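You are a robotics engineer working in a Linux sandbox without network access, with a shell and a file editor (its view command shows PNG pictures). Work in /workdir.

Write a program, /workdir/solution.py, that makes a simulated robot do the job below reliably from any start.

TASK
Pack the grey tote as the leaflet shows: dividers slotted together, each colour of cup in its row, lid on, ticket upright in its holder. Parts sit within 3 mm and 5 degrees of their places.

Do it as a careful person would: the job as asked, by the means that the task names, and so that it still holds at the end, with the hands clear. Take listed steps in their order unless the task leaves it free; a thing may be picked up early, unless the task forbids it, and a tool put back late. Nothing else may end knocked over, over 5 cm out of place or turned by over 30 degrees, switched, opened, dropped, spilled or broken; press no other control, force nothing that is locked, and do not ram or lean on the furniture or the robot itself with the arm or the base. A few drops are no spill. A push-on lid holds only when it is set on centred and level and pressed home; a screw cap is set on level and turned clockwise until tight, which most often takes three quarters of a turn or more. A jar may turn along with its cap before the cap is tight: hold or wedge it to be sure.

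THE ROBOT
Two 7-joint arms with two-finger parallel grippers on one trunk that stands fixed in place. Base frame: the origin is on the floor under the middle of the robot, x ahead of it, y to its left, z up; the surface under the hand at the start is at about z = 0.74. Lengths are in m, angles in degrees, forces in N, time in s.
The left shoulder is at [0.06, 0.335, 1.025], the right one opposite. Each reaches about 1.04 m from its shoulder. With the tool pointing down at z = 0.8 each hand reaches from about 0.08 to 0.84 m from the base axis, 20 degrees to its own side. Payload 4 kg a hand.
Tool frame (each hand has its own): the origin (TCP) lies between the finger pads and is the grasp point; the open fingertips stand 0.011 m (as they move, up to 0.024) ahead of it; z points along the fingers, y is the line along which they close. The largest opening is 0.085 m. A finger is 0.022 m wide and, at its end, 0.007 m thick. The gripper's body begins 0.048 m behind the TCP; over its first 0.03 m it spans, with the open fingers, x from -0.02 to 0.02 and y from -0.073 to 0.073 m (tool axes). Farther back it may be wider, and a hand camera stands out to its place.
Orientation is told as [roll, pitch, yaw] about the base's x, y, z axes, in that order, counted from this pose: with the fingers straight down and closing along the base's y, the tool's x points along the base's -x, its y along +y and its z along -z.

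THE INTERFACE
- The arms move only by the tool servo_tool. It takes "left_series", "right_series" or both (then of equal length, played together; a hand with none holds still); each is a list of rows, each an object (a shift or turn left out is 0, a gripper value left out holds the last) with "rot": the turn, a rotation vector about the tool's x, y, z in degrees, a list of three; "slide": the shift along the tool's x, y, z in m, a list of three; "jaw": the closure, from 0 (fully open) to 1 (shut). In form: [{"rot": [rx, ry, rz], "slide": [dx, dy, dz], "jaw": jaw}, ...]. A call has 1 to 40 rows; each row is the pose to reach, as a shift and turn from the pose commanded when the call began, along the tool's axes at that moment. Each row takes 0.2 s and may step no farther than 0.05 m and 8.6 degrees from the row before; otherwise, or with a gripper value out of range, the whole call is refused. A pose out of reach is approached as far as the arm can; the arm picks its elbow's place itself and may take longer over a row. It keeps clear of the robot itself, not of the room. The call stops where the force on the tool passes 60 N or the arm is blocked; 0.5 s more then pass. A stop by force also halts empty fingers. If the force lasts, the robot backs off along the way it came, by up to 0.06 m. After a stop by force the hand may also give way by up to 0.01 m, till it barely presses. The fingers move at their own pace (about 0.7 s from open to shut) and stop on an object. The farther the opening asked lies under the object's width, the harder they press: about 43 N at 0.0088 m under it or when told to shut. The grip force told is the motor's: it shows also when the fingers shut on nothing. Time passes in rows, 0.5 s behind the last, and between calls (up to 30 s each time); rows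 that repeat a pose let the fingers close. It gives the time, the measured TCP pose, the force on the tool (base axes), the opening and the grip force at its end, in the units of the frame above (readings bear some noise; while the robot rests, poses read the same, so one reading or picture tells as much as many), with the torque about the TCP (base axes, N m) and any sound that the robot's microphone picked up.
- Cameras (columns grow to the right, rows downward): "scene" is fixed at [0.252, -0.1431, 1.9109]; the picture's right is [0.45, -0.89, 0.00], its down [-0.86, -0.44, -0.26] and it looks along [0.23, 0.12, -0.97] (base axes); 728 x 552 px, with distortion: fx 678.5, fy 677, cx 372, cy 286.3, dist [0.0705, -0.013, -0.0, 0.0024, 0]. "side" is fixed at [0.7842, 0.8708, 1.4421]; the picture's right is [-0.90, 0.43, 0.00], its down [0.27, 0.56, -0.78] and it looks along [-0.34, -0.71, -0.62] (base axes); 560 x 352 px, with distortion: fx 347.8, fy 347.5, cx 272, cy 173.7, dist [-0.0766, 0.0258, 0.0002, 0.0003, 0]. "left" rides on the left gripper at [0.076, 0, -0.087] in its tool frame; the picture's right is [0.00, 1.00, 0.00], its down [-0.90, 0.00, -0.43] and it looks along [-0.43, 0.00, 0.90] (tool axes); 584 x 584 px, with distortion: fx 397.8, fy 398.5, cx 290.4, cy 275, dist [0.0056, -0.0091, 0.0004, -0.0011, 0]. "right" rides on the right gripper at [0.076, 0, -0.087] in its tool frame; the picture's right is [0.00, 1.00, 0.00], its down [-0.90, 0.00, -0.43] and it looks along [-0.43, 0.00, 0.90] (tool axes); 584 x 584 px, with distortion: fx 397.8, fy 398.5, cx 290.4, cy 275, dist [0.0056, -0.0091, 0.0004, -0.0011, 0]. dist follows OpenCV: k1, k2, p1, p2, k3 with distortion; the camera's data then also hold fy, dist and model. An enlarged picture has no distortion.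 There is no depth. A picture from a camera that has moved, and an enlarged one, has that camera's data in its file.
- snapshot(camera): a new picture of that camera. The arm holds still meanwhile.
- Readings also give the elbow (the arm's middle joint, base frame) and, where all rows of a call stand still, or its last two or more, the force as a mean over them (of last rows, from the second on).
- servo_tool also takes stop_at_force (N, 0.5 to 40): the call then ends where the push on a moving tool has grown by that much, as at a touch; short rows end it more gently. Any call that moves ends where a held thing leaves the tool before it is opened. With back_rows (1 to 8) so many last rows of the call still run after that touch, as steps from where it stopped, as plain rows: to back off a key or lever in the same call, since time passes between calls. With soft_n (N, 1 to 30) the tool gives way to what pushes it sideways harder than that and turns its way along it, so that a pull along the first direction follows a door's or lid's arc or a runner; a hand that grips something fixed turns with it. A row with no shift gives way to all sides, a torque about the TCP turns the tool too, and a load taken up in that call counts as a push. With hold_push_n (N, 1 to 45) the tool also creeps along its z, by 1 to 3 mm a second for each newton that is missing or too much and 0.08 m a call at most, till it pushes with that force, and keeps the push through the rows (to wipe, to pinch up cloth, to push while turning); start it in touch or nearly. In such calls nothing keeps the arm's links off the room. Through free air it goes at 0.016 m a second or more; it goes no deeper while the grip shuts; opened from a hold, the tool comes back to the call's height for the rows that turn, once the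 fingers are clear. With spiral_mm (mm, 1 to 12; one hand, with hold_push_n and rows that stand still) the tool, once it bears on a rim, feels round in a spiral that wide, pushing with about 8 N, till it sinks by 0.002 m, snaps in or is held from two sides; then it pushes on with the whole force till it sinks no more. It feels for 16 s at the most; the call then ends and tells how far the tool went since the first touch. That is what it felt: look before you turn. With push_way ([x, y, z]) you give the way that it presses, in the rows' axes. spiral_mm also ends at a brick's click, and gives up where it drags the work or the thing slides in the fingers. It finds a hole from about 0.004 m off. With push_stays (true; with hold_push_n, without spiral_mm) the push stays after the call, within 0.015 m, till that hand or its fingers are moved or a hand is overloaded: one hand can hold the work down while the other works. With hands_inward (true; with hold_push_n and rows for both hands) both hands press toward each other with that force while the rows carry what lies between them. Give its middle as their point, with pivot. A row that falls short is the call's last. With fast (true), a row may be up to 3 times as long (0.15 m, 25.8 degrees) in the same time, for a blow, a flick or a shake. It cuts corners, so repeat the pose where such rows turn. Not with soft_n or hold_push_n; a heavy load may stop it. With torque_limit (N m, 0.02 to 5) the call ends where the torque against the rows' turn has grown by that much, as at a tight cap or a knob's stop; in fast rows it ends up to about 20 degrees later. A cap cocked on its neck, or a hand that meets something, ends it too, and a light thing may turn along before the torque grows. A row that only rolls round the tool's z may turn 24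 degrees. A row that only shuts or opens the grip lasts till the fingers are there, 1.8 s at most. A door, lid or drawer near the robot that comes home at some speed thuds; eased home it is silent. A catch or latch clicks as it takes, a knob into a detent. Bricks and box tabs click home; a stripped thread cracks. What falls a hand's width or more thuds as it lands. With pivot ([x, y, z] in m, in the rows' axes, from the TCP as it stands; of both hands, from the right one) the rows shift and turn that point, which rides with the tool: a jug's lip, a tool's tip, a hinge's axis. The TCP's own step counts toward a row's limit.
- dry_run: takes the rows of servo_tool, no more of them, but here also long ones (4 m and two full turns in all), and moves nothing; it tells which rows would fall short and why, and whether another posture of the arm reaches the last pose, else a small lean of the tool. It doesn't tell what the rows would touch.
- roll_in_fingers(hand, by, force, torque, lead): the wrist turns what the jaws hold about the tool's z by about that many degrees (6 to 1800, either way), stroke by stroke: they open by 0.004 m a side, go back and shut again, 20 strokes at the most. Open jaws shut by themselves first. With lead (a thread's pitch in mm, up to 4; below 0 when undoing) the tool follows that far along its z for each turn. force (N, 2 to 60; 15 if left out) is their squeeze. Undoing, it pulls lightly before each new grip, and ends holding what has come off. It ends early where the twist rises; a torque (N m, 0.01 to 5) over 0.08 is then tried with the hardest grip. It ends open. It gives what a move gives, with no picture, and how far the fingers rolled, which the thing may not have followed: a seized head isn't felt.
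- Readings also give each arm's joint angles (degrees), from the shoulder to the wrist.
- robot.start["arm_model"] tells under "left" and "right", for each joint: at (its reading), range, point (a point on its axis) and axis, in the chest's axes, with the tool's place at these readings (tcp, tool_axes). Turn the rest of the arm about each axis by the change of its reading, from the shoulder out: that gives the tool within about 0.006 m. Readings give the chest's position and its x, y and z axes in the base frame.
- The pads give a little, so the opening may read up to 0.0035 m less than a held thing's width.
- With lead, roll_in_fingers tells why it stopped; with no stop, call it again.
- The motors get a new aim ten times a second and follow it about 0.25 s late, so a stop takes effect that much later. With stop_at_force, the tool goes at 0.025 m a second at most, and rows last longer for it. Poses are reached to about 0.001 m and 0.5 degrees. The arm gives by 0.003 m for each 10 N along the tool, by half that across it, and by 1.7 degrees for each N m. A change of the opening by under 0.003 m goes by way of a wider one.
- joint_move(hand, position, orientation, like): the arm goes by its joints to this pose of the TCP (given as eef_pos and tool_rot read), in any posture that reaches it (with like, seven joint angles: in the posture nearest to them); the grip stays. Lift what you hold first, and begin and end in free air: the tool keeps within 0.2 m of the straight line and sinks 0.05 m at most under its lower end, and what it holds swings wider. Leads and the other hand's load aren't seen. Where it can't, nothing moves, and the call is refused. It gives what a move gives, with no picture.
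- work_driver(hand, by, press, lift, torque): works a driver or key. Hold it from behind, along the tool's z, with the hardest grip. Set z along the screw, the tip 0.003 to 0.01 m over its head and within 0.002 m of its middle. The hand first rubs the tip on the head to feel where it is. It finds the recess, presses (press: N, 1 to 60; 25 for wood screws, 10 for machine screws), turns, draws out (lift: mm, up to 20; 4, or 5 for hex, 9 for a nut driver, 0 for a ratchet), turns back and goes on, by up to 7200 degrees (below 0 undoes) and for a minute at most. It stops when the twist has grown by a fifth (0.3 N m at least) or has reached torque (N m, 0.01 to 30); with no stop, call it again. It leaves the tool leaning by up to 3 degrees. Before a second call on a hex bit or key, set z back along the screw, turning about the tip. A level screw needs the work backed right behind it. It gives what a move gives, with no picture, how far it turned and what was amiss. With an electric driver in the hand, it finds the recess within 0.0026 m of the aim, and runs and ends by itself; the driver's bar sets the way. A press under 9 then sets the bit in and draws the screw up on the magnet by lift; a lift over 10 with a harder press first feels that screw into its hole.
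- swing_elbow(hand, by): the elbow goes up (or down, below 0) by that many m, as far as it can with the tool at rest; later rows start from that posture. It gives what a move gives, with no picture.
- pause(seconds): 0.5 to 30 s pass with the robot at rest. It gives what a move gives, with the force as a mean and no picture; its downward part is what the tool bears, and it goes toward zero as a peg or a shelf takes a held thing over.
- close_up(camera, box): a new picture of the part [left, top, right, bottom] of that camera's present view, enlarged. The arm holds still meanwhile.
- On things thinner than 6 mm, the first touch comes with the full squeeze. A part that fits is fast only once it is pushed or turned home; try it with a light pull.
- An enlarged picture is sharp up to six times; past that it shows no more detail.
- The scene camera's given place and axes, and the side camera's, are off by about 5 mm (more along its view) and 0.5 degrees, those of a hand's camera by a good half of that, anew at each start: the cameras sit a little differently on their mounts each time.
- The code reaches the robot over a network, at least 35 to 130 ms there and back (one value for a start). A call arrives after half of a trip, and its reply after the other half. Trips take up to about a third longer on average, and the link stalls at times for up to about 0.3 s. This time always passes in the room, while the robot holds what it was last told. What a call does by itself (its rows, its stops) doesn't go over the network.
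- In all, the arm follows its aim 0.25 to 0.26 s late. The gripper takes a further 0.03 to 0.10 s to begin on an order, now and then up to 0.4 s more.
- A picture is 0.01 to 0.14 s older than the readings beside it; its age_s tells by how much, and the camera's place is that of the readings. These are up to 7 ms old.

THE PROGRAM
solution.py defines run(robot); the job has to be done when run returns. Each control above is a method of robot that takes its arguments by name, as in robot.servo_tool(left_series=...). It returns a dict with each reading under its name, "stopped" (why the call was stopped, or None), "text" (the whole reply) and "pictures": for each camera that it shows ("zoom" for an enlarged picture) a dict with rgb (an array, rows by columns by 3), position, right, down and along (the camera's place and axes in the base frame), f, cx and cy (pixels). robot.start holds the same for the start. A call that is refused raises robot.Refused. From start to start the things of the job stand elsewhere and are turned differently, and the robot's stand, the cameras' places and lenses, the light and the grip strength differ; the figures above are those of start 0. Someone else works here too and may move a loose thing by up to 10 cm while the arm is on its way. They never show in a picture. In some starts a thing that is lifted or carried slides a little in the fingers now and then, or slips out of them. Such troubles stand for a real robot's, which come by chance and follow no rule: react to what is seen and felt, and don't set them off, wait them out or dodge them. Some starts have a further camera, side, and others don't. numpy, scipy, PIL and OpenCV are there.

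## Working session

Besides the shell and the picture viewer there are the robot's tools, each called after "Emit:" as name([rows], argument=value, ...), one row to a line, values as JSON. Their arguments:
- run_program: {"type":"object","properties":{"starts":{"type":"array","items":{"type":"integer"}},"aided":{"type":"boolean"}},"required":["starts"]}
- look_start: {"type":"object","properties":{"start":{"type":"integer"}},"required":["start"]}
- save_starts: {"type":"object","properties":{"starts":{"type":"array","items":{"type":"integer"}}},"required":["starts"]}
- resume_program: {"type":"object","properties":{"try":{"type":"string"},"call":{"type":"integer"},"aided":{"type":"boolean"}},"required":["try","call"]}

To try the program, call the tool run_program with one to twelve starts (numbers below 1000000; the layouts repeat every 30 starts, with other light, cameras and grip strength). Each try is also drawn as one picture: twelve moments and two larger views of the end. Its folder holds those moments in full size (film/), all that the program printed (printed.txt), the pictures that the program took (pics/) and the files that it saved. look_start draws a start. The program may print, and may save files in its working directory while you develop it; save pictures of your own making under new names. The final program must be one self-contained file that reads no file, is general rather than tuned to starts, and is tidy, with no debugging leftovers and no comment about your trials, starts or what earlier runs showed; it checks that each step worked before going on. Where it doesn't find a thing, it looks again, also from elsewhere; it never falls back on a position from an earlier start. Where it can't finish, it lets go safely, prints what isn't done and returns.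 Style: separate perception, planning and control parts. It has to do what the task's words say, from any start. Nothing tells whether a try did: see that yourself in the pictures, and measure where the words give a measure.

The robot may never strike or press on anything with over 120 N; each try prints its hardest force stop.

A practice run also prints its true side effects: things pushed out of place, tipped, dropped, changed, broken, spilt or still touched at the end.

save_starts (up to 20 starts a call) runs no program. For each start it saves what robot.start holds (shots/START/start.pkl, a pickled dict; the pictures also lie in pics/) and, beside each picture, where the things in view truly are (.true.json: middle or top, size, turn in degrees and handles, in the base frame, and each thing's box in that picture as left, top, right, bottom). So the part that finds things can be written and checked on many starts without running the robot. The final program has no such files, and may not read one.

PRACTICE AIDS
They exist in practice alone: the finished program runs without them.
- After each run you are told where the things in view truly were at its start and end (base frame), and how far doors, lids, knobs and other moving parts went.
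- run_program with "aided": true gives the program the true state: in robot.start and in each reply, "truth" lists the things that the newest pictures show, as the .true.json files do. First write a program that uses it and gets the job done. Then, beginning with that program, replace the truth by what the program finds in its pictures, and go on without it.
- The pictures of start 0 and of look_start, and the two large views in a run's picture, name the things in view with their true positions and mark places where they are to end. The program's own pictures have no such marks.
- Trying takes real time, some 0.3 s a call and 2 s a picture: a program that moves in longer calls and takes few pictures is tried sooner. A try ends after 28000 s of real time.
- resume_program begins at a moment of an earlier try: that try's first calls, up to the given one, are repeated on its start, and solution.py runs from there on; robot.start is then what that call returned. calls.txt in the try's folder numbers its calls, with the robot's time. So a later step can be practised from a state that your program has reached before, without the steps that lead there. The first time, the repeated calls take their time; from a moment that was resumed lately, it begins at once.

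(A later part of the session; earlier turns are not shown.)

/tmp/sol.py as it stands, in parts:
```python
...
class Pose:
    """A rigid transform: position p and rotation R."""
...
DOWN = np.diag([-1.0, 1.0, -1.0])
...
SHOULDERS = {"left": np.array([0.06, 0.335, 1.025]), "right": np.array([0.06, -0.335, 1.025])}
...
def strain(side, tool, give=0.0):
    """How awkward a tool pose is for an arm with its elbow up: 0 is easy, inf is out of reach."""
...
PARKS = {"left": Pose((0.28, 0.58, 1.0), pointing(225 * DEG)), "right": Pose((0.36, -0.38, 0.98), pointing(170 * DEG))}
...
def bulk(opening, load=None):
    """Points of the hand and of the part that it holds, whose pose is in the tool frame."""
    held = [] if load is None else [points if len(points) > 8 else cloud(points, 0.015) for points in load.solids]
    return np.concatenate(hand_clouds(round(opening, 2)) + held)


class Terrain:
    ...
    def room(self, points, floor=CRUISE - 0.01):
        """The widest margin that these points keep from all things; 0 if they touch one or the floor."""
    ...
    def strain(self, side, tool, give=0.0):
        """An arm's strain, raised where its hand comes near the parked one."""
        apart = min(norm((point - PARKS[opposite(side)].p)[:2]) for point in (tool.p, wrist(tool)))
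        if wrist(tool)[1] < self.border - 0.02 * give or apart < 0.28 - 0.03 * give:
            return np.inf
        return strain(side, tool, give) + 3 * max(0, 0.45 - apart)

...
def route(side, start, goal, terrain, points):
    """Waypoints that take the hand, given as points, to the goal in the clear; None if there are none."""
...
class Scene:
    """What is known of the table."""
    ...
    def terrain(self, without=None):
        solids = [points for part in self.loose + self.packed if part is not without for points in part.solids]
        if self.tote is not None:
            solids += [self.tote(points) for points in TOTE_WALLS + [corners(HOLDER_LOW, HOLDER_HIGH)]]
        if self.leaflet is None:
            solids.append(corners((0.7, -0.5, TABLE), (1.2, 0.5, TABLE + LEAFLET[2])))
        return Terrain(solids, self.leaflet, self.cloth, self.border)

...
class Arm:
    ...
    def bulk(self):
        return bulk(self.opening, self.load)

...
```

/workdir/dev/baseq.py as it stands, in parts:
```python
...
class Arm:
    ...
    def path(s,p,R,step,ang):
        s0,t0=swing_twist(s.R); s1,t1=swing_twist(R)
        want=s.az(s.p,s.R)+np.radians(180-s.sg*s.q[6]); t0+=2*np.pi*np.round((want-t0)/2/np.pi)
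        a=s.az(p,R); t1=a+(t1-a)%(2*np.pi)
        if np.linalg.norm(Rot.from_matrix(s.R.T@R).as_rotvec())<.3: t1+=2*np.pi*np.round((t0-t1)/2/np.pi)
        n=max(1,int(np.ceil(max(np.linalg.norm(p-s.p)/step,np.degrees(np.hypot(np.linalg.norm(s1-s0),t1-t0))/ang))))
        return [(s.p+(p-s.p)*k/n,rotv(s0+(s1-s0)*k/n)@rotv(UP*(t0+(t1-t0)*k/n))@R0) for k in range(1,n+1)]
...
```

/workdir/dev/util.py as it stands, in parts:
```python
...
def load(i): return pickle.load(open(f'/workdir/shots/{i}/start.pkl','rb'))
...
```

```bash
cd /workdir && cat src/g_control.py; cat dev/x_debug.py dev/t.py dev/ctx.sh dev/build.sh
```

```text
# ================================================================== control


class Setback(Exception):
    """A step went wrong; the scene has to be looked at again before going on."""


class Lost(Setback):
    """What the hand held has left it."""


def jaw_for(opening):
    """The closure that gives this opening."""
    return float(np.interp(opening / MM, (0, 13, 16.7, 25.5, 34.4, 55.5, 59.5, 85), (1, 0.845, 0.8, 0.7, 0.6, 0.35, 0.3, 0)))


class Arm:
    """One arm: its readings, its moves and its camera.

    Rows count from the commanded pose, which is not told; aim estimates it. Each
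    move ends with an error of its own, so aim takes over only a share of that.
    """

    def __init__(self, robot, side):
        self.robot, self.side, self.mount = robot, side, Mount()
        self.load, self.grip = None, None
        self.read(robot.start)
        self.aim = self.tool

    def read(self, reply):
        def value(name):
            return reply[f"{self.side}_{name}"]

        axes = Rotation.from_euler("xyz", value("tool_rot"), degrees=True).as_matrix()
        self.tool = Pose(value("eef_pos"), axes @ DOWN)
        self.opening, self.force = value("width"), np.array(value("wrist_force"))
        self.elbow = np.array(value("elbow"))
        roll = value("joint angles")[6] * DEG
        self.twist = bearing(self.side, self.tool) + np.pi + (-roll if self.side == "left" else roll)

    @property
    def sag(self):
        """How far the elbow has swung away from straight up, about the line from shoulder to wrist."""
        way = unit(wrist(self.tool) - SHOULDERS[self.side])
        return angle_between(np.cross(way, self.elbow - SHOULDERS[self.side]), np.cross(way, Z))

    @property
    def bulk(self):
        return bulk(self.opening, self.load)

    def send(self, rows, **options):
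        """Plays rows; tells why they were stopped, if they were."""
        reply = self.robot.servo_tool(**{f"{self.side}_series": rows}, **options)
        self.read(reply)
        if reply["stopped"] or "hold_push_n" in options:
            self.aim = self.tool
        if self.load and "left the tool" in (reply["stopped"] or ""):
            raise Lost(f"the {self.load.name} slipped out of the fingers")
        return reply["stopped"]

    def follow(self, poses, opening=None, **options):
        for first in range(0, len(poses), 16):
            if len(poses) > 9 and self.sag > 20 * DEG:
                self.raise_elbow()
            steps = [self.aim.step_to(pose) for pose in poses[first:first + 16]]
            rows = [{"slide": step[:3].tolist(), "rot": (step[3:] / DEG).tolist()} for step in steps]
            if opening is not None:
                rows[0]["jaw"] = jaw_for(opening)
            stopped = self.send(rows, **options)
            if stopped:
                return stopped
            self.aim = self.aim @ Pose.of(steps[-1])
        error = self.aim.step_to(self.tool)
        self.aim = self.aim @ Pose.of(error * (1 if norm(error[:3]) > 0.012 else 0.4 if len(poses) == 1 else 0.15))
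        return None

    def move(self, *goals, stride=0.035, opening=None):
        """Moves through free air by way of these poses."""
        poses, start, twist = [], self.aim, self.twist
        for goal in goals:
            poses += between(self.side, start, goal, stride, 7 * DEG, twist)
            start, twist = goal, None
        stopped = self.follow(poses, opening)
        if stopped or norm(self.tool.p - start.p) > 0.02:
            raise Setback(f"the {self.side} arm did not get there: {stopped}")

    def feel(self, goal, force):
        """Moves slowly to the goal; tells whether it met this force on the way."""
        return bool(self.follow(between(self.side, self.aim, goal, 0.02, 3 * DEG, self.twist), stop_at_force=force))

    def settle(self, goal, within=0.6 * MM):
        """Corrects what is left of the last move's error."""
        for _ in range(6):
            error = self.tool.step_to(goal)
            if norm(error[:3] @ self.tool.R[:2].T) < within and norm(error[:3]) < 2 * within \
                    and norm(error[3:]) < 0.3 * DEG:
                break
            self.move(goal, stride=0.005)

    def lower(self, goal, clearance, force):
        """Comes straight down on the goal, slowly over the last stretch; gives the height that is left."""
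        above = goal.shifted(Z * clearance)
        self.move(above, stride=0.012)
        self.settle(above, MM)
        self.feel(goal, force)
        return self.tool.p[2] - goal.p[2]

    def press(self, force, rows=6):
        """Presses straight down, then eases off; gives the height reached."""
        down = -Z @ self.tool.R
        self.send([{"slide": [0, 0, 0]}] * rows, hold_push_n=force, push_way=down.tolist())
        reached = self.tool.p[2]
        self.send([{"slide": (-down * force * 0.5 * MM).tolist()}])
        return reached

    def set_fingers(self, opening):
        self.send([{"jaw": jaw_for(opening)}])

    def holds(self):
        return self.grip is not None and self.grip.reads[0] < self.opening < self.grip.reads[1]

    def check_hold(self):
        if not self.holds():
            raise Lost(f"the {self.load.name} is not in the fingers")

    def raise_elbow(self):
        self.read(self.robot.swing_elbow(hand=self.side, by=0.15))

    def look(self):
        picture = self.robot.snapshot(camera=self.side)["pictures"][self.side]
        return View(picture, self.mount, self.opening, self.grip.sunk if self.load else 0.0)


class Mover:
    """Takes the arms about the scene, clear of what stands in it."""

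    def __init__(self, robot, scene):
        self.scene = scene
        self.arms = {side: Arm(robot, side) for side in SHOULDERS}

    def arm(self, side):
        """The arm of this side, with the other one out of its way."""
        self.park(self.arms[opposite(side)])
        return self.arms[side]

    def arm_at(self, spot):
        """The arm whose hand is nearest to this spot, with the other one out of its way."""
        return self.arm(min(self.arms, key=lambda side: norm((self.arms[side].tool.p - spot)[:2])))

    def park(self, arm):
        if norm(arm.tool.p - PARKS[arm.side].p) > 0.03:
            self.travel(arm, [PARKS[arm.side]])

    def lift(self, arm, terrain=None):
        """Raises the hand until it and its load are clear of all things."""
        clear = (terrain or self.scene.terrain()).hover(arm.tool, arm.bulk)
        if clear.p[2] > arm.tool.p[2] + 8 * MM:
            arm.move(clear, stride=0.012)

    def travel(self, arm, goals, opening=None):
        """Goes to the first of the goals to which there is a clear way."""
        terrain = self.scene.terrain()
        points = arm.bulk if opening is None else np.concatenate([arm.bulk, bulk(opening)])
        if not terrain.room(arm.tool(points)):
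            arm.move(terrain.hover(arm.tool, points), stride=0.012)
        for goal in itertools.islice(goals, 4):
            way = route(arm.side, arm.tool, goal, terrain, points)
            if way:
                return arm.move(*way, opening=opening)
        raise Setback(f"the {arm.side} arm has no clear way")

    def hover(self, arm, tool, opening=None):
        points = arm.bulk if opening is None else bulk(opening)
        self.travel(arm, [self.scene.terrain().hover(tool, points)], opening)

    def look_at(self, arm, target, distance, slant=(0, 0, 0), twists=None, opening=None):
        points = arm.bulk if opening is None else bulk(opening)
        self.travel(arm, viewpoints(arm.side, arm.tool, np.array(target), distance, self.scene.terrain(),
                                    points, slant, twists), opening)
        return arm.look()


# ---- development only
import pickle, time, traceback
_log = open('log.txt', 'w'); _data = []; _n = [0]; _t0 = time.time(); _job = [None]
np.set_printoptions(precision=1, suppress=True, linewidth=200)
def log(*a): print(f'[{_n[0]}]', *a, file=_log, flush=True)
def _fmt(p): return f'{p.p*1000} yaw {p.yaw/DEG:.1f} tilt {p.tilt/DEG:.1f}'
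_K = np.array([1e3, 1e3, 1e3, 57.3, 57.3, 57.3])
_fp = find_packed
def find_packed(part, views, place):
    r = _fp(part, views, place); log('PACKED', part.name, r and place.step_to(r) * _K); return r
_hc = held_cup
def held_cup(view, expected):
    r = _hc(view, expected); log('HELD', r and expected.step_to(r) * _K); return r
class _Robot:
    def __init__(s, r): s.r = r; s.start = r.start; s.Refused = r.Refused
    def __getattr__(s, name):
        f = getattr(s.r, name)
        def call(**k):
            d = f(**k); _n[0] += 1
            if name != 'snapshot':
                side = k.get('hand') or ('left' if 'left_series' in k else 'right'); rows = k.get(side + '_series', [])
                w = np.array(d[side + '_eef_pos']) - WRIST * (Rotation.from_euler('xyz', d[side + '_tool_rot'], degrees=True).as_matrix() @ DOWN)[:, 2] - SHOULDERS[side]
                e = np.array(d[side + '_elbow']) - SHOULDERS[side]; u = unit(w); dev = angle_between(e - u * (e @ u), Z - u * u[2]) / DEG
                log('  ', name[:5], side[0], len(rows), {a: b for a, b in k.items() if a in ('stop_at_force', 'hold_push_n')} or '', np.array(d[side + '_eef_pos']) * 1000, f"w{d[side+'_width']*1000:.1f} el{dev:.0f} F", np.array(d[side + '_wrist_force']), 'STOP ' + d['stopped'][:75] if d['stopped'] else '', ' '.join('SOUND ' + l[:90] for l in d['text'].split('\n') if any(w in l.lower() for w in ('sound', 'click', 'thud', 'heard'))))
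            return d
        return call
_look = Arm.look
def _look2(s):
    v = _look(s); stack = [f.name for f in traceback.extract_stack()[:-1] if f.name not in ('run', '_run', '<module>', 'wrapped', '_run_code', '_run_module_as_main', 'run_path', '_run_module_code', 'look_at', 'attempt', 'main', 'serve') and 'solution' in f.filename][-4:]
    _data.append(dict(call=_n[0], side=s.side, p=s.tool.p, R=s.tool.R, opening=s.opening, mount=(s.mount.error.p, s.mount.error.R), known=s.mount.known, tag='/'.join(stack), sunk=s.grip.sunk if s.load else 0.0,
                      scene=_dump(_job[0].scene), load=s.load and (s.load.kind, s.load.pose.p, s.load.pose.R)))
    pickle.dump(_data, open('data.pkl', 'wb')); log('   look', len(_data) - 1, s.side[0], _data[-1]['tag']); return v
Arm.look = _look2
def _dump(sc):
    P = lambda p: p and (p.p, p.R)
    return dict(tote=P(sc.tote), leaflet=P(sc.leaflet), border=sc.border, loose=[(q.kind, P(q.pose), q.colour) for q in sc.loose], packed=[(q.kind, P(q.pose), q.colour, P(q.place)) for q in sc.packed])
def _wrap(cls, name, before=None, after=None):
    f = getattr(cls, name)
    def wrapped(*a, **k):
        if before: before(*a, **k)
        try: r = f(*a, **k)
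        except Setback as e:
            if not hasattr(e, 'seen'): e.seen = 1; log('SETBACK', name, e)
            raise
        if after: after(r, *a, **k)
        return r
    setattr(cls, name, wrapped)
_wrap(Packer, '__init__', after=lambda r, s, robot: _job.__setitem__(0, s))
_wrap(Packer, 'take', lambda s, t, *a: log('TAKE', t.part.name, _fmt(t.part.pose), t.side, f'cost {t.cost:.2f} free {t.grip.free} pitch {np.arctan2(-t.grip.tool.R[0,2],-t.grip.tool.R[2,2])/DEG:.0f}'))
_wrap(Scout, 'take_stock', after=lambda r, s, v: [log('STOCK', p.name, _fmt(p.pose)) for p in s.scene.loose] + [log('STOCK flats', len(s.scene.flats), 'cloth', len(s.scene.cloth), 'tote', _fmt(s.scene.tote))])
_wrap(Scout, 'measure', after=lambda r, s, p, v: log('MEASURE', p.name, _fmt(p.pose), 'shift', (p.pose.p - r.inverse()(p.pose.p)) * 1000))
_wrap(Scene, 'move_tote', lambda s, p: log('TOTE', _fmt(p)))
_wrap(Arm, 'lower', after=lambda r, *a: log(f'LOWER left {r*1000:.1f}'))
_wrap(Packer, 'attempt', lambda s, name, step: log('STEP', name, f't={time.time()-_t0:.0f} cpu={time.process_time():.0f}'))
_wrap(Packer, 'regroup', lambda s, t: log('REGROUP', t))
_wrap(Packer, 'tamp', after=lambda r, s, d: log('TAMP', _fmt(d.pose)))
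_wrap(Arm, 'press', after=lambda r, *a: log(f'PRESS {r*1000:.1f}'))
_run = run
def run(robot):
    try: _run(_Robot(robot))
    except Exception: traceback.print_exc(file=_log); _log.flush(); raise
    log('END', f't={time.time()-_t0:.0f} cpu={time.process_time():.0f}')
"""helpers for offline tests of the src parts"""
import sys, glob, json, os, re, time
sys.path.insert(0,'/workdir/dev')
import numpy as np, cv2
from util import loadpic, truth, mont
src=''.join(open(f).read() for f in sorted(glob.glob('/workdir/src/*.py')))
open('/tmp/sol.py','w').write(src); sys.path.insert(0,'/tmp')
import importlib, sol
from sol import *
np.set_printoptions(precision=2,suppress=True,linewidth=160)
def mkview(png,mount=None,opening=0.085):
    v=View(loadpic(png),mount or Mount(),opening); v.name=png; return v
def draw(view,items=(),mask=True,scale=1):
    im=np.clip(view.rgb[:,:,::-1]*1.2,0,255).astype(np.uint8).copy()
    if mask: im[view.free<.5,2]=np.minimum(im[view.free<.5,2].astype(int)+50,255)
    im=cv2.resize(im,None,fx=scale,fy=scale,interpolation=cv2.INTER_CUBIC)
    for it in items:
        pose,model=it[:2]; col=it[2] if len(it)>2 else (0,0,255)
        for u,v in (place_edges(view,pose,model)[1]+.5)*scale-.5:
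            if 0<=u<im.shape[1]-1 and 0<=v<im.shape[0]-1: im[int(round(v)),int(round(u))]=col
    return im
def survey(s,run='010'):
    d=f'/workdir/runs/{run}_start{s}/pics'; ml,mr=Mount(),Mount()
    return [mkview(f,ml) for f in sorted(glob.glob(d+'/*_left.png'))[1:3]]+[mkview(f,mr) for f in sorted(glob.glob(d+'/*_right.png'))[1:5]]
def true_tote(s):
    t=[t for t in truth(s%30) if 'tote' in t['name']][0]
    return Pose.flat(*t['centre'][:2],0.74,t['yaw']*DEG)@Pose((0,.0035,0))
def show(p): return f"{np.round(p.p*1000,1)} yaw {p.yaw/DEG:.2f} tilt {p.tilt/DEG:.2f}"
import pickle
def runviews(run,s):
    d=f'/workdir/runs/{run}_start{s}'; data=pickle.load(open(d+'/data.pkl','rb')); fs=[f for f in sorted(glob.glob(d+'/pics/*.png')) if '/000_' not in f]
    ms={'left':Mount(),'right':Mount()}; out=[]
    for f,e in zip(fs,data):
        v=mkview(f,ms[e['side']],e['opening']); v.tag=e['tag']; v.side=e['side']; v.tool=Pose(e['p'],e['R']); v.exact=Pose(e['pos'],e['axes']); v.opening=e['opening']; out.append(v)
    return out,ms
def mstep(m): return np.round(Pose().step_to(m.error)*[1e3,1e3,1e3,57.3,57.3,57.3],2)
def P(t): return t and Pose(*t)
def replay(run,s=None):
    d=glob.glob(f'/workdir/runs/{run}_start{s if s is not None else "*"}')[0]; data=pickle.load(open(d+'/data.pkl','rb')); fs=[f for f in sorted(glob.glob(d+'/pics/*.png'),key=lambda f:int(os.path.basename(f).split('_')[0])) if '/000_' not in f]
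    class L:
        def __len__(s): return len(data)
        def __getitem__(s,i):
            if isinstance(i,slice): return [s[k] for k in range(len(data))[i]]
            e=data[i]; m=Mount(); m.error=Pose(*e['mount']); m.known=e['known']
            if not m.known:
                k=[q for q in data if q['side']==e['side'] and q['known']]
                if k: m.error=Pose(*k[0]['mount'])
            v=View(loadpic(fs[i]),m,e['opening'],e['sunk']); v.name=fs[i]; v.tag=e['tag']; v.side=e['side']; v.tool=Pose(e['p'],e['R']); v.opening=e['opening']; sc=e['scene']
            v.scene=Scene(P(sc['tote']),P(sc['leaflet']),[Part(k,P(p),c) for k,p,c in sc['loose']],[Part(k,P(p),c,P(q)) for k,p,c,q in sc['packed']],border=sc['border'])
            v.load=e['load'] and Part(e['load'][0],Pose(*e['load'][1:])); return v
    return L()
def sheet(ims,cols=4,scale=1,out='v/a.png'):
    ims=[cv2.resize(i,None,fx=scale,fy=scale,interpolation=cv2.INTER_AREA if scale<1 else cv2.INTER_CUBIC) for i in ims]; ims+=[0*ims[0]]*(-len(ims)%cols)
    cv2.imwrite('/workdir/'+out,np.vstack([np.hstack(ims[i:i+cols]) for i in range(0,len(ims),cols)]))
#!/bin/bash
# usage: dev/ctx.sh run start pattern before after [nth]
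f=/workdir/runs/$1_start$2/log.txt; n=$(grep -n -- "$3" $f | sed -n "${6:-1}p" | cut -d: -f1)
sed -n "$((n-$4)),$((n+$5))p" $f | sed 's/stopped in row/row/; s/ (left hand)//; s/ (right hand)//; s/the force on the tool changed.*asked/force/; s/; the commanded pose.*\( SOUND\)/\1/; s/; the commanded.*//; s/stop_at_force/saf/; s/    servo/ s/' | cut -c1-${W:-130}
#!/bin/bash
# usage: dev/build.sh [extra.py]  -> solution.py
cd /workdir; cat src/*.py "$@" > solution.py; python3 -m py_compile solution.py && rm -rf __pycache__ && wc -l solution.py
```

```bash
cd /workdir && cat src/j_job.py
```

```text
# ================================================================== the job

# How far from its place a part may be seen to sit: at first, and when it has been put in anew.
NEAR, NEAR_ENOUGH = 2 * MM, 2.5 * MM

# ------------------------------------------------------------- looking about


def towards(side, pose, axis):
    """That one of the two directions along an axis of the pose which is nearer to the arm's shoulder."""
    way = unit(pose.R @ axis * (1, 1, 0))
    return way if way @ (SHOULDERS[side] - pose.p) > 0 else -way


def broadside(pose):
    """The twists at which the pose's x axis lies across the picture."""
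    return [pose.yaw + np.pi / 2, pose.yaw - np.pi / 2]


class Scout:
    """Keeps the scene up to date by looking."""

    SWEEP = {"left": ((0.78, 0.38), (0.5, 0.38), (0.55, 0.1)),
             "right": ((0.5, -0.42), (0.82, -0.44), (0.82, -0.12), (0.5, -0.1))}
    SLANTS = ((-0.1, 0, 0), (-0.3, 0.3, 0), (0.2, -0.1, 0))

    def __init__(self, mover):
        self.mover, self.scene = mover, mover.scene
        self.sweeps = itertools.count()

    def sweep(self):
        """Pictures of the whole table, each time from somewhat elsewhere."""
        slant, views = self.SLANTS[next(self.sweeps) % len(self.SLANTS)], []
        for side, spots in self.SWEEP.items():
            arm = self.mover.arm(side)
            views += [self.mover.look_at(arm, (*spot, TABLE), 0.48, slant, opening=0.085) for spot in spots]
        return views

    def orbit(self, side):
        """Pictures of the tote from all round, with the hand turned all ways."""
        arm, tote = self.mover.arm(side), self.scene.tote
        ahead, aside = heading(tote.p - SHOULDERS[side]), tote.R[:, 1]
        return [self.mover.look_at(arm, tote(Z * TOTE[2]), distance, aside * slant, [ahead + roll * DEG])
                for roll, distance, slant in ((270, 0.26, 0), (225, 0.33, 0.6), (180, 0.24, 0), (180, 0.42, 0),
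                                              (135, 0.33, -0.6), (90, 0.26, 0))]

    def get_bearings(self):
        """Finds the tote, learns from it how the cameras sit, and then finds the parts."""
        scene, views = self.scene, self.sweep()
        scene.leaflet = find_leaflet(views)
        scene.tote = find_tote(views, Ground(cell=3 * MM), find_lid(views))
        if scene.tote is None or scene.leaflet is None:
            raise Setback("the tote or the leaflet is not in sight")
        close = self.orbit("right") + self.orbit("left")
        mounts = [arm.mount for arm in self.mover.arms.values()]
        fit = fit_edges(views + close, tote_edges, scene.tote, slack(6, 6, 0.3, 0.05, 0.05, 2), 16, mounts)
        for mount in mounts:
            mount.known = fit.good(0.75)
            mount.error = mount.error if mount.known else Pose()
        if not fit.good(0.75):
            raise Setback("the pictures of the tote disagree")
        scene.tote = Pose.flat(*fit.pose.p[:2], TABLE, fit.pose.yaw)
        self.find_holder(views + close)
        self.take_stock(views)

    def find_holder(self, views):
        """Turns the tote's frame so that the ticket holder is on its -y wall."""
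        turns = [self.scene.tote, self.scene.tote @ HALF_TURN]
        if not any((holder_darkness(views, tote) or 1) < 0.65 for tote in turns):
            for tote in turns:
                side = "left" if tote.R[1, 1] < 0 else "right"
                views.append(self.mover.look_at(self.mover.arm(side), tote(TICKET_PLACE.p), 0.25, -0.5 * tote.R[:, 1]))
        self.scene.tote = min(turns, key=lambda tote: holder_darkness(views, tote) or 0.85)

    def take_stock(self, views):
        """Lists anew the parts that are not packed yet."""
        scene, ground = self.scene, Ground()
        dividers = [part for part in find_standing_dividers(views, ground) if not self.within_tote(part)]
        scene.loose = dividers + [part for part in (find_standing_ticket(views, ground), find_lid(views)) if part]
        cups = find_cups(views, ground, scene.large_things())
        scene.loose += [cup for cup in cups if not self.within_tote(cup)]
        scene.border = min([scene.border] + [cup.middle[1] - 0.02 for cup in cups])
        scene.cloth = find_cloth(views)
        things = [part.middle[None] for part in scene.loose if part.upright] + [scene.leaflet(LEAFLET_WEDGE[:2])]
        scene.flats = find_flats(views, np.concatenate(things + [scene.tote(corners(*block(TOTE)))]))

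    def within_tote(self, part):
        return (np.abs(self.scene.tote.local(part.middle)[:2]) < TOTE[:2] / 2 + 0.01).all()

    def look_again(self):
        views = self.sweep()
        self.follow_tote(self.mover.arm("right"), views[-1])
        self.take_stock(views)

    def parts(self, name):
        """The loose parts of this name; looks for them if none is known."""
        if not self.scene.parts(name):
            self.look_again()
        if not self.scene.parts(name):
            raise Setback(f"no {name} is in sight")
        return self.scene.parts(name)

    def follow_tote(self, arm, view):
        """Measures the tote in this view, or else from higher up; tells whether the view sufficed."""
        scene = self.scene
        tote = track_tote([view], scene.tote, scene.covered)
        if tote is not None:
            scene.move_tote(tote)
            return True
        self.look_at_tote(arm)
        return False

    def look_at_tote(self, arm):
        scene = self.scene
        views = [self.mover.look_at(arm, scene.tote(Z * TOTE[2]), 0.36)]
        ground = Ground(scene.tote.p, (0.3, 0.3), 3 * MM)
        found = find_tote(views, ground, None, scene.tote.yaw + np.arange(-45, 46, 2.5) * DEG)
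        tote = found and track_tote(views, found, scene.covered)
        if tote is None:
            raise Setback("the tote is not in sight")
        scene.move_tote(tote)

    def close_views(self, arm, part):
        """Views from which a loose part can be measured well."""
        if part.kind == "cup":
            return [] if part.upright else [self.mover.look_at(arm, part.middle, 0.22)]
        across = towards(arm.side, part.pose, Y)
        slants = {"ticket": (0.5, -0.4), "lid": (0.5, -0.1)}.get(part.kind, (0,))
        return [self.mover.look_at(arm, part.middle, 0.22 if part.kind == "ticket" else 0.3, across * slant,
                                   broadside(part.pose)) for slant in slants]

    def measure(self, part, views):
        """Updates the part's pose from close views; gives the shift from its old pose."""
        pose = remeasure(part, views)
        if pose is None:
            self.scene.remove(part)
            self.look_again()
            raise Setback(f"the {part.name} is no longer where it was")
        shift, part.pose = pose @ part.pose.inverse(), pose
        return shift

    def inspect(self, part):
        """Measures a packed part against the tote; forgets it if it is not in its place."""
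        arm = self.mover.arm_at(self.scene.tote.p)
        if part.kind in DIVIDERS:
            slant = 0.9 * towards(arm.side, part.pose, Y)
            views = [self.mover.look_at(arm, part.middle, 0.3, slant, broadside(part.pose))]
        elif part.kind != "cup":
            views = self.close_views(arm, part)
        elif norm((arm.tool.p - part.middle)[:2]) < 0.015:
            views = [arm.look()]
        else:
            views = [self.mover.look_at(arm, part.middle, 0.22)]
        if part.kind != "lid":
            self.follow_tote(arm, views[-1])
        pose = find_packed(part, views, self.scene.tote @ part.place)
        if pose is None:
            self.scene.remove(part)
            self.look_again()
            raise Setback(f"the {part.name} is not in its place")
        if part.kind == "lid" and pose.p[2] - TABLE - LID_PLACE.p[2] < NEAR:
            self.scene.move_tote(Pose.flat(*pose.p[:2], TABLE, pose.yaw))
        part.pose = pose

    def survey_cups(self):
        """Measures all packed cups from high over the tote; gives those that it cannot make out."""
        scene, arm = self.scene, self.mover.arm_at(self.scene.tote.p)
        views = [self.mover.look_at(arm, scene.tote((x, 0, TOTE[2])), 0.27, twists=broadside(scene.tote))
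                 for x in (-0.04, 0.04)]
        self.follow_tote(arm, views[-1])
        scene.move_tote(track_tote(views, scene.tote, False) or scene.tote)
        unseen = []
        for cup in [part for part in scene.packed if part.kind == "cup"]:
            pose = find_packed(cup, views, scene.tote @ cup.place)
            cup.pose = pose or cup.pose
            unseen += [] if pose else [cup]
        return unseen


# ------------------------------------------------------------------- packing


class Packer:
    """Does the job's steps; each one checks its own outcome."""

    def __init__(self, robot):
        self.scene = Scene()
        self.mover = Mover(robot, self.scene)
        self.scout = Scout(self.mover)
        self.errand, self.bound_for, self.failed = None, None, []

    def steps(self):
        yield "the first look round", self.begin
        for kind, place in DIVIDER_PLACES:
            yield f"a {kind}", functools.partial(self.pack, kind, place, self.slot_divider)
        for colour, place in CUP_PLACES:
            yield f"a {colour} cup", functools.partial(self.pack, f"{colour} cup", place, self.stand_cup)
        yield "the check of the cups", self.check_cups
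        yield "the lid", functools.partial(self.pack, "lid", LID_PLACE, self.put_lid_on)
        yield "the ticket", functools.partial(self.pack, "ticket", TICKET_PLACE, self.slide_ticket_in)

    def begin(self):
        for arm in self.mover.arms.values():
            self.mover.park(arm)
            arm.raise_elbow()
        self.scout.get_bearings()

    def pack(self, name, place, put_in):
        """Sees to it that a part of this name sits in this place; one that sits badly is put in anew."""
        for within in (NEAR, NEAR, NEAR_ENOUGH):
            if self.sits(place, within):
                return
            self.fill(name, place, put_in)
        if not self.sits(place, NEAR_ENOUGH):
            raise Setback(f"the {name} does not come to sit in its place")

    def fill(self, name, place, put_in):
        transfer = self.choose(name, place)
        arm = self.take(transfer, place)
        put_in(arm, transfer.put)
        self.release(arm, place)

    def sits(self, place, within):
        part = self.scene.occupant(place)
        if part is None:
            return False
        self.scout.inspect(part)
        if part.kind in DIVIDERS and not self.scene.seated(part, within):
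            self.tamp(part)
        return self.scene.seated(part, within)

    def check_cups(self):
        unseen = self.scout.survey_cups()
        for colour, place in CUP_PLACES:
            cup = self.scene.occupant(place)
            if cup is None or cup in unseen or not self.scene.seated(cup, NEAR_ENOUGH):
                self.pack(f"{colour} cup", place, self.stand_cup)

    def choose(self, name, place):
        """Plans the transfer to a place, with put in the tote's frame; brings a cup within reach first."""
        for _ in range(5):
            occupant, goal = self.scene.occupant(place), self.scene.tote @ place
            parts = [occupant] if occupant else self.scout.parts(name)
            kind, standing = parts[0].kind, [part for part in parts if part.upright]
            transfer = standing and plan_transfer(self.scene, standing, GRIPS[kind], stances(kind, goal), self.failed)
            if transfer:
                return replace(transfer, put=self.scene.tote.inverse() @ transfer.put)
            transfer = kind == "cup" and plan_staging(self.scene, parts, goal, self.failed)
            if not transfer:
                break
            self.set_down(self.take(transfer), transfer.put)
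        self.scout.look_again()
        raise Setback(f"no arm can bring a {name} to its place")

    # ---- taking and leaving

    def take(self, transfer, place=None):
        """Measures a part from close by, grips it and lifts it clear."""
        self.errand, self.bound_for = transfer, place
        arm, part, grip = self.mover.arm(transfer.side), transfer.part, transfer.grip
        views = self.scout.close_views(arm, part)
        if views:
            transfer.taken = self.scout.measure(part, views) @ transfer.taken
        self.mover.hover(arm, transfer.taken @ grip.tool, grip.free)
        transfer.taken = self.scout.measure(part, views + [arm.look()]) @ transfer.taken
        goal = transfer.taken @ grip.tool
        clearance = np.concatenate(part.solids)[:, 2].max() + 6 * MM - goal(bulk(grip.free))[:, 2].min()
        if arm.lower(goal, clearance, 6) > 3 * MM:
            raise Setback(f"the fingers met something on their way to the {part.name}")
        arm.settle(goal)
        arm.grip = grip
        arm.set_fingers(grip.hold)
        if not arm.holds():
            raise Setback(f"the fingers missed the {part.name}")
        self.scene.remove(part)
        arm.load = Part(part.kind, grip.tool.inverse(), part.colour)
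        self.mover.lift(arm)
        arm.check_hold()
        return arm

    def release(self, arm, place=None):
        """Lets go of the load and lifts the hand."""
        self.scene.add(replace(arm.load, pose=arm.tool @ arm.load.pose, place=place))
        arm.load = self.errand = None
        self.free(arm)

    def free(self, arm):
        grip, arm.grip = arm.grip, None
        if grip is not None:
            arm.set_fingers(grip.free)
        self.mover.lift(arm)

    def set_down(self, arm, pose, place=None):
        """Leaves the load at this pose, feeling for the gap where it has to go between pegs."""
        goal = pose @ arm.grip.tool
        self.mover.hover(arm, goal)
        arm.check_hold()
        for aside in (0, 1, -1) if arm.load.kind != "cup" else (0,):
            if arm.lower(goal.shifted((pose.R[:, 1] * aside - 1.5 * Z) * MM), 0.025, 4) < 9 * MM:
                break
        self.release(arm, place)

    def bring(self, arm, put):
        """Brings the load over its place in the tote, which is measured from there; gives the last view."""
        for _ in range(3):
            self.mover.hover(arm, self.scene.tote @ put @ arm.grip.tool)
            arm.check_hold()
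            view = arm.look()
            if self.scout.follow_tote(arm, view.without(arm.tool(arm.load.solids[0]))):
                return view
        raise Setback("the tote does not stay in place")

    # ---- putting each kind of part in

    def slot_divider(self, arm, put):
        for along in (0, 0, 1.5, -1.5, 3, -3):
            self.bring(arm, put)
            goal = self.scene.tote @ put @ Pose((along * MM, 0, -2 * MM)) @ arm.grip.tool
            if arm.lower(goal, TOTE[2] + 8 * MM, 15) < 14 * MM:
                arm.press(15)
                return
        raise Setback(f"the {arm.load.name} does not go in")

    def tamp(self, divider):
        """Presses a divider home with the shut fingertips, and takes its height from them."""
        transfer = plan_transfer(self.scene, [divider], TAMPERS, stances(divider.kind, divider.pose), ())
        if transfer:
            arm, home = self.mover.arm(transfer.side), self.scene.tote @ divider.place
            goal = Pose.flat(*home.p, transfer.taken.yaw) @ transfer.grip.tool
            self.mover.hover(arm, goal, 0.0)
            arm.lower(goal.shifted(-Z * 2 * MM), 0.035, 8)
            divider.pose = home.shifted(Z * (arm.press(20, 12) - goal.p[2]))
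            self.mover.lift(arm)

    def stand_cup(self, arm, put):
        view = self.bring(arm, put)
        expected = arm.tool @ arm.load.pose
        seen = held_cup(view, expected)
        if seen is None:
            raise Lost(f"the {arm.load.name} is not on the fingers")
        foot = arm.tool.R.T @ (seen(Z * 0.01) - expected(Z * 0.01))
        goal = (self.scene.tote @ put @ arm.grip.tool @ Pose(-foot)).shifted(Z * MM)
        if arm.lower(goal, TOTE[2] + 3 * MM, 4) > 8 * MM:
            raise Setback(f"the {arm.load.name} does not go in")
        arm.settle(Pose((*goal.p[:2], arm.tool.p[2]), goal.R))

    def put_lid_on(self, arm, put):
        """The lid blinds its hand's camera; if it has been on before, the other hand looks for the tote."""
        if self.errand.part.place:
            self.scout.look_at_tote(self.mover.arm(opposite(arm.side)))
            self.mover.arm(arm.side)
        goal = self.scene.tote @ put @ arm.grip.tool
        self.mover.hover(arm, goal)
        arm.check_hold()
        arm.lower(goal.shifted(-Z * 3 * MM), 0.02, 15)
        arm.press(25)

    def slide_ticket_in(self, arm, put):
        for along in np.array([0, 2.5, -2.5, 5, -5]) * MM:
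            self.bring(arm, put)
            goal = self.scene.tote @ Pose(X * along) @ put @ arm.grip.tool
            if arm.lower(goal.shifted(self.scene.tote.R @ (0, -1.2 * MM, 0.014)), 0.045, 4) < 4 * MM:
                arm.feel(goal.shifted(-Z * MM), 5)
                return
        raise Setback("the ticket does not go in")

    # ---- after a setback

    def regroup(self, trouble):
        """Empties the hands: what they still hold goes back to where it came from."""
        errand, self.errand = self.errand, None
        if errand and not isinstance(trouble, Lost):
            self.failed.append(errand)
        for arm in self.mover.arms.values():
            if arm.load and arm.holds() and not isinstance(trouble, Lost):
                self.mover.lift(arm)
                self.set_down(arm, errand.taken, errand.part.place)
            elif arm.load:
                self.write_off(arm, errand)
            self.free(arm)

    def write_off(self, arm, errand):
        """Notes where a lost part has most likely come down."""
        spot, arm.load = (arm.tool @ arm.load.pose).p, None
        self.free(arm)
        if norm((spot - errand.taken.p)[:2]) < 0.03:
            self.scene.add(errand.part)
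        elif self.bound_for and norm((spot - self.scene.tote(self.bound_for.p))[:2]) < 0.02:
            self.scene.add(replace(errand.part, pose=self.scene.tote @ self.bound_for, place=self.bound_for))
        else:
            self.scout.look_again()

    def attempt(self, name, step):
        """Tries a step until it works or has failed too often; tells whether it worked."""
        self.failed = []
        for _ in range(6):
            try:
                step()
                return True
            except Setback as trouble:
                print(f"{name}: {trouble}")
                self.recover(trouble)
        return False

    def recover(self, trouble):
        try:
            self.regroup(trouble)
        except Setback as more:
            print(f"while recovering: {more}")
            for arm in self.mover.arms.values():
                if arm.load and arm.holds():
                    arm.feel(Pose((*arm.tool.p[:2], TABLE), arm.tool.R), 3)
                arm.load = None
                self.free(arm)

    def withdraw(self):
        for arm in self.mover.arms.values():
            try:
                self.mover.park(arm)
            except Setback as trouble:
                print(f"parking: {trouble}")


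def run(robot):
    packer = Packer(robot)
    steps = list(packer.steps())
    while steps and packer.attempt(*steps[0]):
        steps.pop(0)
    packer.withdraw()
    print("Not done: " + ", ".join(name for name, _ in steps) if steps else "The tote is packed.")
```

```bash
cd /workdir && head -20 runs/016_start123/log.txt | cut -c1-150; cat > /tmp/a.py <<'E'
import sys; sys.path.insert(0,'/workdir/dev')
from t import *
import pickle
for s in range(30):
    st=pickle.load(open(f'/workdir/shots/{s}/start.pkl','rb'))
    T=Scene().terrain(); out=[]
    for side in SHOULDERS:
        axes=Rotation.from_euler('xyz',st[side+'_tool_rot'],degrees=True).as_matrix()
        tool=Pose(st[side+'_eef_pos'],axes@DOWN)
        r=route(side,tool,PARKS[side],T,bulk(.085))
        out.append(f"{side[0]} {tool.p} {np.array(st[side+'_tool_rot'])} j7 {st[side+'_joint angles'][6]} strain {T.strain(side,tool,1):.2f} {strain(side,tool,1):.2f} room {T.room(tool(bulk(.085))):.3f} route {r and len(r)}")
    print(s,' | '.join(out))
E
python3 /tmp/a.py
```

```text
[0] STEP the first look round t=0 cpu=1
[1]    servo l 16  [ 370.9  310.3 1003.6] w85.0 el0 F [-0.4 -0.3  0.8]  
[2]    servo l 16  [284.8 564.6 999.1] w85.0 el3 F [0.1 0.3 0.3]  
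[3]    servo l 1  [279.3 580.7 999. ] w85.0 el5 F [ 0.   1.  -0.2]  
[4]    swing l 0  [279.6 580.5 999.1] w85.0 el5 F [ 0.2 -0.4 -0.3]  
[4] REGROUP the right arm has no clear way
[5]    swing l 0  [279.6 580.5 999. ] w85.0 el5 F [-0.2 -0.4  0.2]  
[5] REGROUP the right arm has no clear way
[6]    swing l 0  [279.6 580.5 999.1] w85.0 el5 F [-0.7 -0.3  0.1]  
[6] REGROUP the right arm has no clear way
[7]    swing l 0  [279.6 580.5 999.1] w85.0 el5 F [0.  0.1 0.3]  
[7] REGROUP the right arm has no clear way
[8]    swing l 0  [279.6 580.5 999.1] w85.0 el5 F [ 0.5 -0.1  0.1]  
[8] REGROUP the right arm has no clear way
[9]    swing l 0  [279.6 580.5 999.1] w85.0 el5 F [-0.8  0.5 -0.1]  
[9] REGROUP the right arm has no clear way
[9] END t=13 cpu=3
0 l [0.52 0.15 1.  ] [0. 0. 0.] j7 147.6 strain 0.98 0.98 room 0.028 route 1 | r [ 0.47 -0.27  1.08] [ 0.  -0.1  0. ] j7 142.3 strain inf inf room 0.028 route 1
1 l [0.37 0.03 1.04] [0. 0. 0.] j7 134.9 strain 0.77 0.66 room 0.028 route 1 | r [ 0.46 -0.29  1.02] [ 0.  -0.1  0. ] j7 133.8 strain inf inf room 0.028 route 1
2 l [0.5  0.22 1.01] [0. 0. 0.] j7 151.8 strain 1.07 1.07 room 0.028 route 1 | r [ 0.47 -0.28  1.01] [0. 0. 0.] j7 133.5 strain inf inf room 0.028 route 1
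3 l [0.54 0.03 1.07] [0. 0. 0.] j7 142.2 strain 0.83 0.83 room 0.028 route 1 | r [ 0.45 -0.39  1.07] [ 0.  -0.1  0.1] j7 -147.1 strain inf inf room 0.028 route 1
4 l [0.38 0.03 1.01] [0.  0.  0.1] j7 134.8 strain 0.77 0.66 room 0.028 route 1 | r [ 0.52 -0.36  1.  ] [ 0.  -0.1  0.1] j7 -151.9 strain inf inf room 0.028 route 1
5 l [0.44 0.15 1.08] [-0.1  0.   0. ] j7 145.3 strain 0.90 0.90 room 0.028 route 1 | r [ 0.56 -0.32  0.99] [0. 0. 0.] j7 145.3 strain inf inf room 0.028 route None
6 l [0.37 0.04 1.02] [ 0.1 -0.2  0. ] j7 131.0 strain 0.75 0.67 room 0.028 route 1 | r [ 0.46 -0.29  1.02] [0. 0. 0.] j7 141.0 strain inf inf room 0.028 route 1
7 l [0.44 0.13 1.09] [0. 0. 0.] j7 144.1 strain 0.89 0.89 room 0.028 route 1 | r [ 0.51 -0.18  1.03] [ 0.  -0.1  0. ] j7 143.0 strain 1.02 1.02 room 0.028 route 1
8 l [0.45 0.11 1.04] [-0.1  0.   0. ] j7 136.1 strain 0.86 0.86 room 0.028 route 1 | r [ 0.46 -0.29  1.07] [0. 0. 0.] j7 142.2 strain inf inf room 0.028 route 1
9 l [0.48 0.26 1.02] [0.  0.  0.1] j7 156.1 strain 1.13 1.13 room 0.028 route 1 | r [ 0.53 -0.13  1.02] [0.1 0.  0.1] j7 141.0 strain 0.95 0.95 room 0.028 route 1
10 l [ 0.38 -0.    1.  ] [0. 0. 0.] j7 134.4 strain 0.83 0.62 room 0.028 route 1 | r [ 0.41 -0.36  1.09] [ 0.  -0.1  0. ] j7 143.6 strain inf inf room 0.028 route 1
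11 l [0.52 0.17 1.04] [ 0.  -0.1  0.1] j7 144.4 strain 1.00 1.00 room 0.028 route 1 | r [ 0.48 -0.25  1.04] [0. 0. 0.] j7 147.5 strain 1.12 1.12 room 0.028 route 1
12 l [0.48 0.4  1.02] [0. 0. 0.] j7 -157.7 strain inf inf room 0.028 route 1 | r [ 0.45 -0.1   1.06] [0. 0. 0.] j7 142.6 strain 0.85 0.85 room 0.028 route 1
13 l [0.44 0.13 1.09] [0.  0.  0.1] j7 143.3 strain 0.88 0.88 room 0.028 route 1 | r [ 0.41 -0.2   1.09] [0. 0. 0.] j7 138.4 strain 0.99 0.99 room 0.028 route 1
14 l [0.54 0.06 1.08] [0.  0.  0.1] j7 143.2 strain 0.86 0.86 room 0.028 route 1 | r [ 0.43 -0.33  1.09] [ 0.  -0.1  0. ] j7 140.8 strain inf inf room 0.028 route None
15 l [0.42 0.18 1.08] [0.  0.  0.1] j7 141.9 strain 0.95 0.95 room 0.028 route 1 | r [ 0.52 -0.35  1.01] [ 0.  -0.1  0. ] j7 150.5 strain inf inf room 0.028 route None
16 l [0.5  0.22 1.01] [-0.1  0.   0.1] j7 153.5 strain 1.08 1.08 room 0.028 route 1 | r [ 0.5  -0.2   1.03] [ 0.  -0.1  0. ] j7 139.0 strain 1.05 1.05 room 0.028 route 1
17 l [0.53 0.11 0.99] [0. 0. 0.] j7 139.8 strain 0.92 0.92 room 0.028 route 1 | r [ 0.42 -0.18  1.09] [ 0.1 -0.1  0. ] j7 141.6 strain 0.96 0.96 room 0.028 route 1
18 l [0.51 0.19 1.  ] [0.  0.  0.1] j7 139.7 strain 1.02 1.02 room 0.028 route 1 | r [ 0.46 -0.29  1.05] [0. 0. 0.] j7 129.8 strain inf inf room 0.028 route 1
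19 l [0.51 0.2  1.05] [0. 0. 0.] j7 145.0 strain 1.04 1.04 room 0.028 route 1 | r [ 0.42 -0.18  1.09] [ 0.1 -0.1  0. ] j7 142.0 strain 0.96 0.96 room 0.028 route 1
20 l [0.49 0.23 0.99] [0. 0. 0.] j7 143.1 strain 1.09 1.09 room 0.028 route 1 | r [ 0.47 -0.28  1.04] [ 0.  -0.1  0. ] j7 136.9 strain inf inf room 0.028 route 1
21 l [0.54 0.08 0.99] [0. 0. 0.] j7 137.5 strain 0.88 0.88 room 0.028 route 1 | r [ 0.52 -0.35  1.  ] [ 0.  -0.1  0. ] j7 150.8 strain inf inf room 0.028 route 1
22 l [0.43 0.16 1.09] [0. 0. 0.] j7 147.8 strain 0.93 0.93 room 0.028 route 1 | r [ 0.41 -0.21  1.1 ] [0. 0. 0.] j7 141.0 strain 1.01 1.01 room 0.028 route 1
23 l [0.43 0.17 1.07] [0. 0. 0.] j7 150.9 strain 0.95 0.95 room 0.028 route 1 | r [ 0.43 -0.16  1.05] [0. 0. 0.] j7 142.1 strain 0.92 0.92 room 0.028 route 1
24 l [0.53 0.12 1.02] [0. 0. 0.] j7 144.4 strain 0.94 0.94 room 0.028 route 1 | r [ 0.49 -0.39  1.04] [ 0.  -0.1  0. ] j7 -153.2 strain inf inf room 0.028 route 1
25 l [0.53 0.1  1.02] [0.  0.  0.1] j7 142.1 strain 0.91 0.91 room 0.028 route 1 | r [ 0.45 -0.3   1.08] [0. 0. 0.] j7 143.1 strain inf inf room 0.028 route 1
26 l [0.38 0.   1.04] [0. 0. 0.] j7 134.3 strain 0.82 0.62 room 0.028 route 1 | r [ 0.43 -0.46  1.1 ] [0. 0. 0.] j7 -145.0 strain inf 1.02 room 0.028 route None
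27 l [0.49 0.24 1.05] [0. 0. 0.] j7 152.3 strain 1.11 1.11 room 0.028 route 1 | r [ 0.44 -0.14  1.06] [0. 0. 0.] j7 140.2 strain 0.90 0.90 room 0.028 route 1
28 l [0.51 0.18 1.02] [0. 0. 0.] j7 141.2 strain 1.01 1.01 room 0.028 route 1 | r [ 0.49 -0.23  1.03] [ 0.  -0.1  0. ] j7 140.2 strain 1.09 1.09 room 0.028 route 1
29 l [0.5  0.21 1.05] [0.  0.  0.1] j7 152.5 strain 1.06 1.06 room 0.028 route 1 | r [ 0.49 -0.23  1.05] [ 0.  -0.1  0. ] j7 140.3 strain 1.09 1.09 room 0.028 route 1
```

```bash
cd /workdir && for s in 125 129; do echo == $s; grep -v "servo\|swing\|STOCK" runs/016_start$s/log.txt | tail -n 75 | grep -v "sweep" | cut -c1-140 | head -60; done
```

```text
== 125
[364]    look 69 r fill/choose/take/close_views
[364] MEASURE green cup [ 475.5 -300.4  758.5] yaw 166.3 tilt 86.2 shift [-1.7  1.9 -1.3]
[367]    look 70 r pack/fill/choose/take
[367] MEASURE green cup [ 477.2 -300.1  757.3] yaw 161.7 tilt 87.2 shift [ 1.7  0.2 -1.2]
[369] LOWER left -0.8
[378] LOWER left -0.4
[380] TAKE green cup [ 620.4 -242.2  766.4] yaw 144.0 tilt 87.1 right cost 2.43 free 0.06 pitch 70
[382]    look 71 r fill/choose/take/close_views
[382] MEASURE green cup [ 621.9 -243.1  768. ] yaw 143.6 tilt 87.3 shift [ 1.5 -0.9  1.6]
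[385]    look 72 r pack/fill/choose/take
[404] TOTE [599.6  61.1 740. ] yaw -167.1 tilt 0.0
[404] SETBACK measure the green cup is no longer where it was
[404] REGROUP the green cup is no longer where it was
[404] TAKE green cup [ 619.6 -242.6  768.8] yaw 150.0 tilt 87.2 right cost 3.51 free 0.06 pitch 70
[406]    look 80 r fill/choose/take/close_views
[406] MEASURE green cup [ 621.1 -243.   767.8] yaw 150.0 tilt 87.1 shift [ 1.5 -0.5 -1.1]
[409]    look 81 r pack/fill/choose/take
[426] TOTE [599.5  62.8 740. ] yaw -167.1 tilt 0.0
[426] SETBACK measure the green cup is no longer where it was
[426] REGROUP the green cup is no longer where it was
[426] TAKE green cup [ 620.8 -243.8  767.6] yaw 150.4 tilt 87.9 right cost 4.53 free 0.06 pitch 70
[428]    look 89 r fill/choose/take/close_views
[428] MEASURE green cup [ 621.5 -243.7  766.7] yaw 150.5 tilt 87.9 shift [ 0.7  0.1 -0.8]
[431]    look 90 r pack/fill/choose/take
[450] TOTE [599.1  62.8 740. ] yaw -167.2 tilt 0.0
[450] SETBACK measure the green cup is no longer where it was
[450] REGROUP the green cup is no longer where it was
[456] REGROUP the left arm did not get there: None
[472] TOTE [599.   62.7 740. ] yaw -167.1 tilt 0.0
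[472] TAKE green cup [ 620.  -243.4  767.8] yaw 149.8 tilt 86.4 right cost 5.04 free 0.06 pitch 57
[474]    look 107 r fill/choose/take/close_views
[491] TOTE [599.8  64.1 740. ] yaw -167.2 tilt 0.0
[491] SETBACK measure the green cup is no longer where it was
[491] REGROUP the green cup is no longer where it was
[497] REGROUP the left arm did not get there: None
[499] END t=1392 cpu=191
== 129
[392] SETBACK measure the green cup is no longer where it was
[392] REGROUP the green cup is no longer where it was
[392] TAKE green cup [584.4 -29.1 759.9] yaw 89.8 tilt 87.4 left cost 4.29 free 0.06 pitch 57
[396]    look 72 l fill/choose/take/close_views
[396] MEASURE green cup [584.4 -30.6 761.2] yaw 88.8 tilt 88.0 shift [ 0.1 -1.5  1.3]
[399]    look 73 l pack/fill/choose/take
[416] TOTE [628.9 138.3 740. ] yaw 169.9 tilt 0.0
[416] SETBACK measure the green cup is no longer where it was
[416] REGROUP the green cup is no longer where it was
[416] TAKE green cup [585.3 -30.1 762.4] yaw 89.9 tilt 87.4 left cost 4.40 free 0.06 pitch 57
[420]    look 81 l fill/choose/take/close_views
[420] MEASURE green cup [584.2 -29.7 761.7] yaw 89.2 tilt 88.0 shift [-1.1  0.3 -0.7]
[423]    look 82 l pack/fill/choose/take
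[438] TOTE [627.9 138.  740. ] yaw 170.0 tilt 0.0
[438] SETBACK measure the green cup is no longer where it was
[438] REGROUP the green cup is no longer where it was
[438] TAKE green cup [585.6 -28.3 763.9] yaw 103.6 tilt 85.6 left cost 6.49 free 0.06 pitch 57
[442]    look 90 l fill/choose/take/close_views
[442] MEASURE green cup [584.  -29.2 762.1] yaw 105.5 tilt 86.5 shift [-1.5 -0.9 -1.9]
[445]    look 91 l pack/fill/choose/take
[460] TOTE [628.2 137.6 740. ] yaw 170.0 tilt 0.0
[460] SETBACK measure the green cup is no longer where it was
[460] REGROUP the green cup is no longer where it was
[460] TAKE green cup [584.3 -29.6 759.3] yaw 90.2 tilt 86.6 left cost 7.60 free 0.06 pitch 57
[465]    look 99 l fill/choose/take/close_views
[465] MEASURE green cup [584.4 -29.7 761.2] yaw 89.3 tilt 87.5 shift [ 0.1 -0.1  1.9]
[470]    look 100 l pack/fill/choose/take
[478] SETBACK measure the left arm did not get there: None
[478] REGROUP the left arm did not get there: None
[495] TOTE [628.3 137.4 740. ] yaw 170.0 tilt 0.0
[495] TAKE green cup [584.7 -29.4 761.7] yaw 90.1 tilt 86.7 left cost 8.70 free 0.06 pitch 57
[500]    look 110 l fill/choose/take/close_views
[500] MEASURE green cup [584.2 -29.5 761.3] yaw 89.3 tilt 87.5 shift [-0.5 -0.1 -0.4]
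[505]    look 111 l pack/fill/choose/take
[522] TOTE [628.3 137.5 740. ] yaw 170.0 tilt 0.0
[522] SETBACK measure the green cup is no longer where it was
[522] REGROUP the green cup is no longer where it was
[523] END t=1442 cpu=198
```

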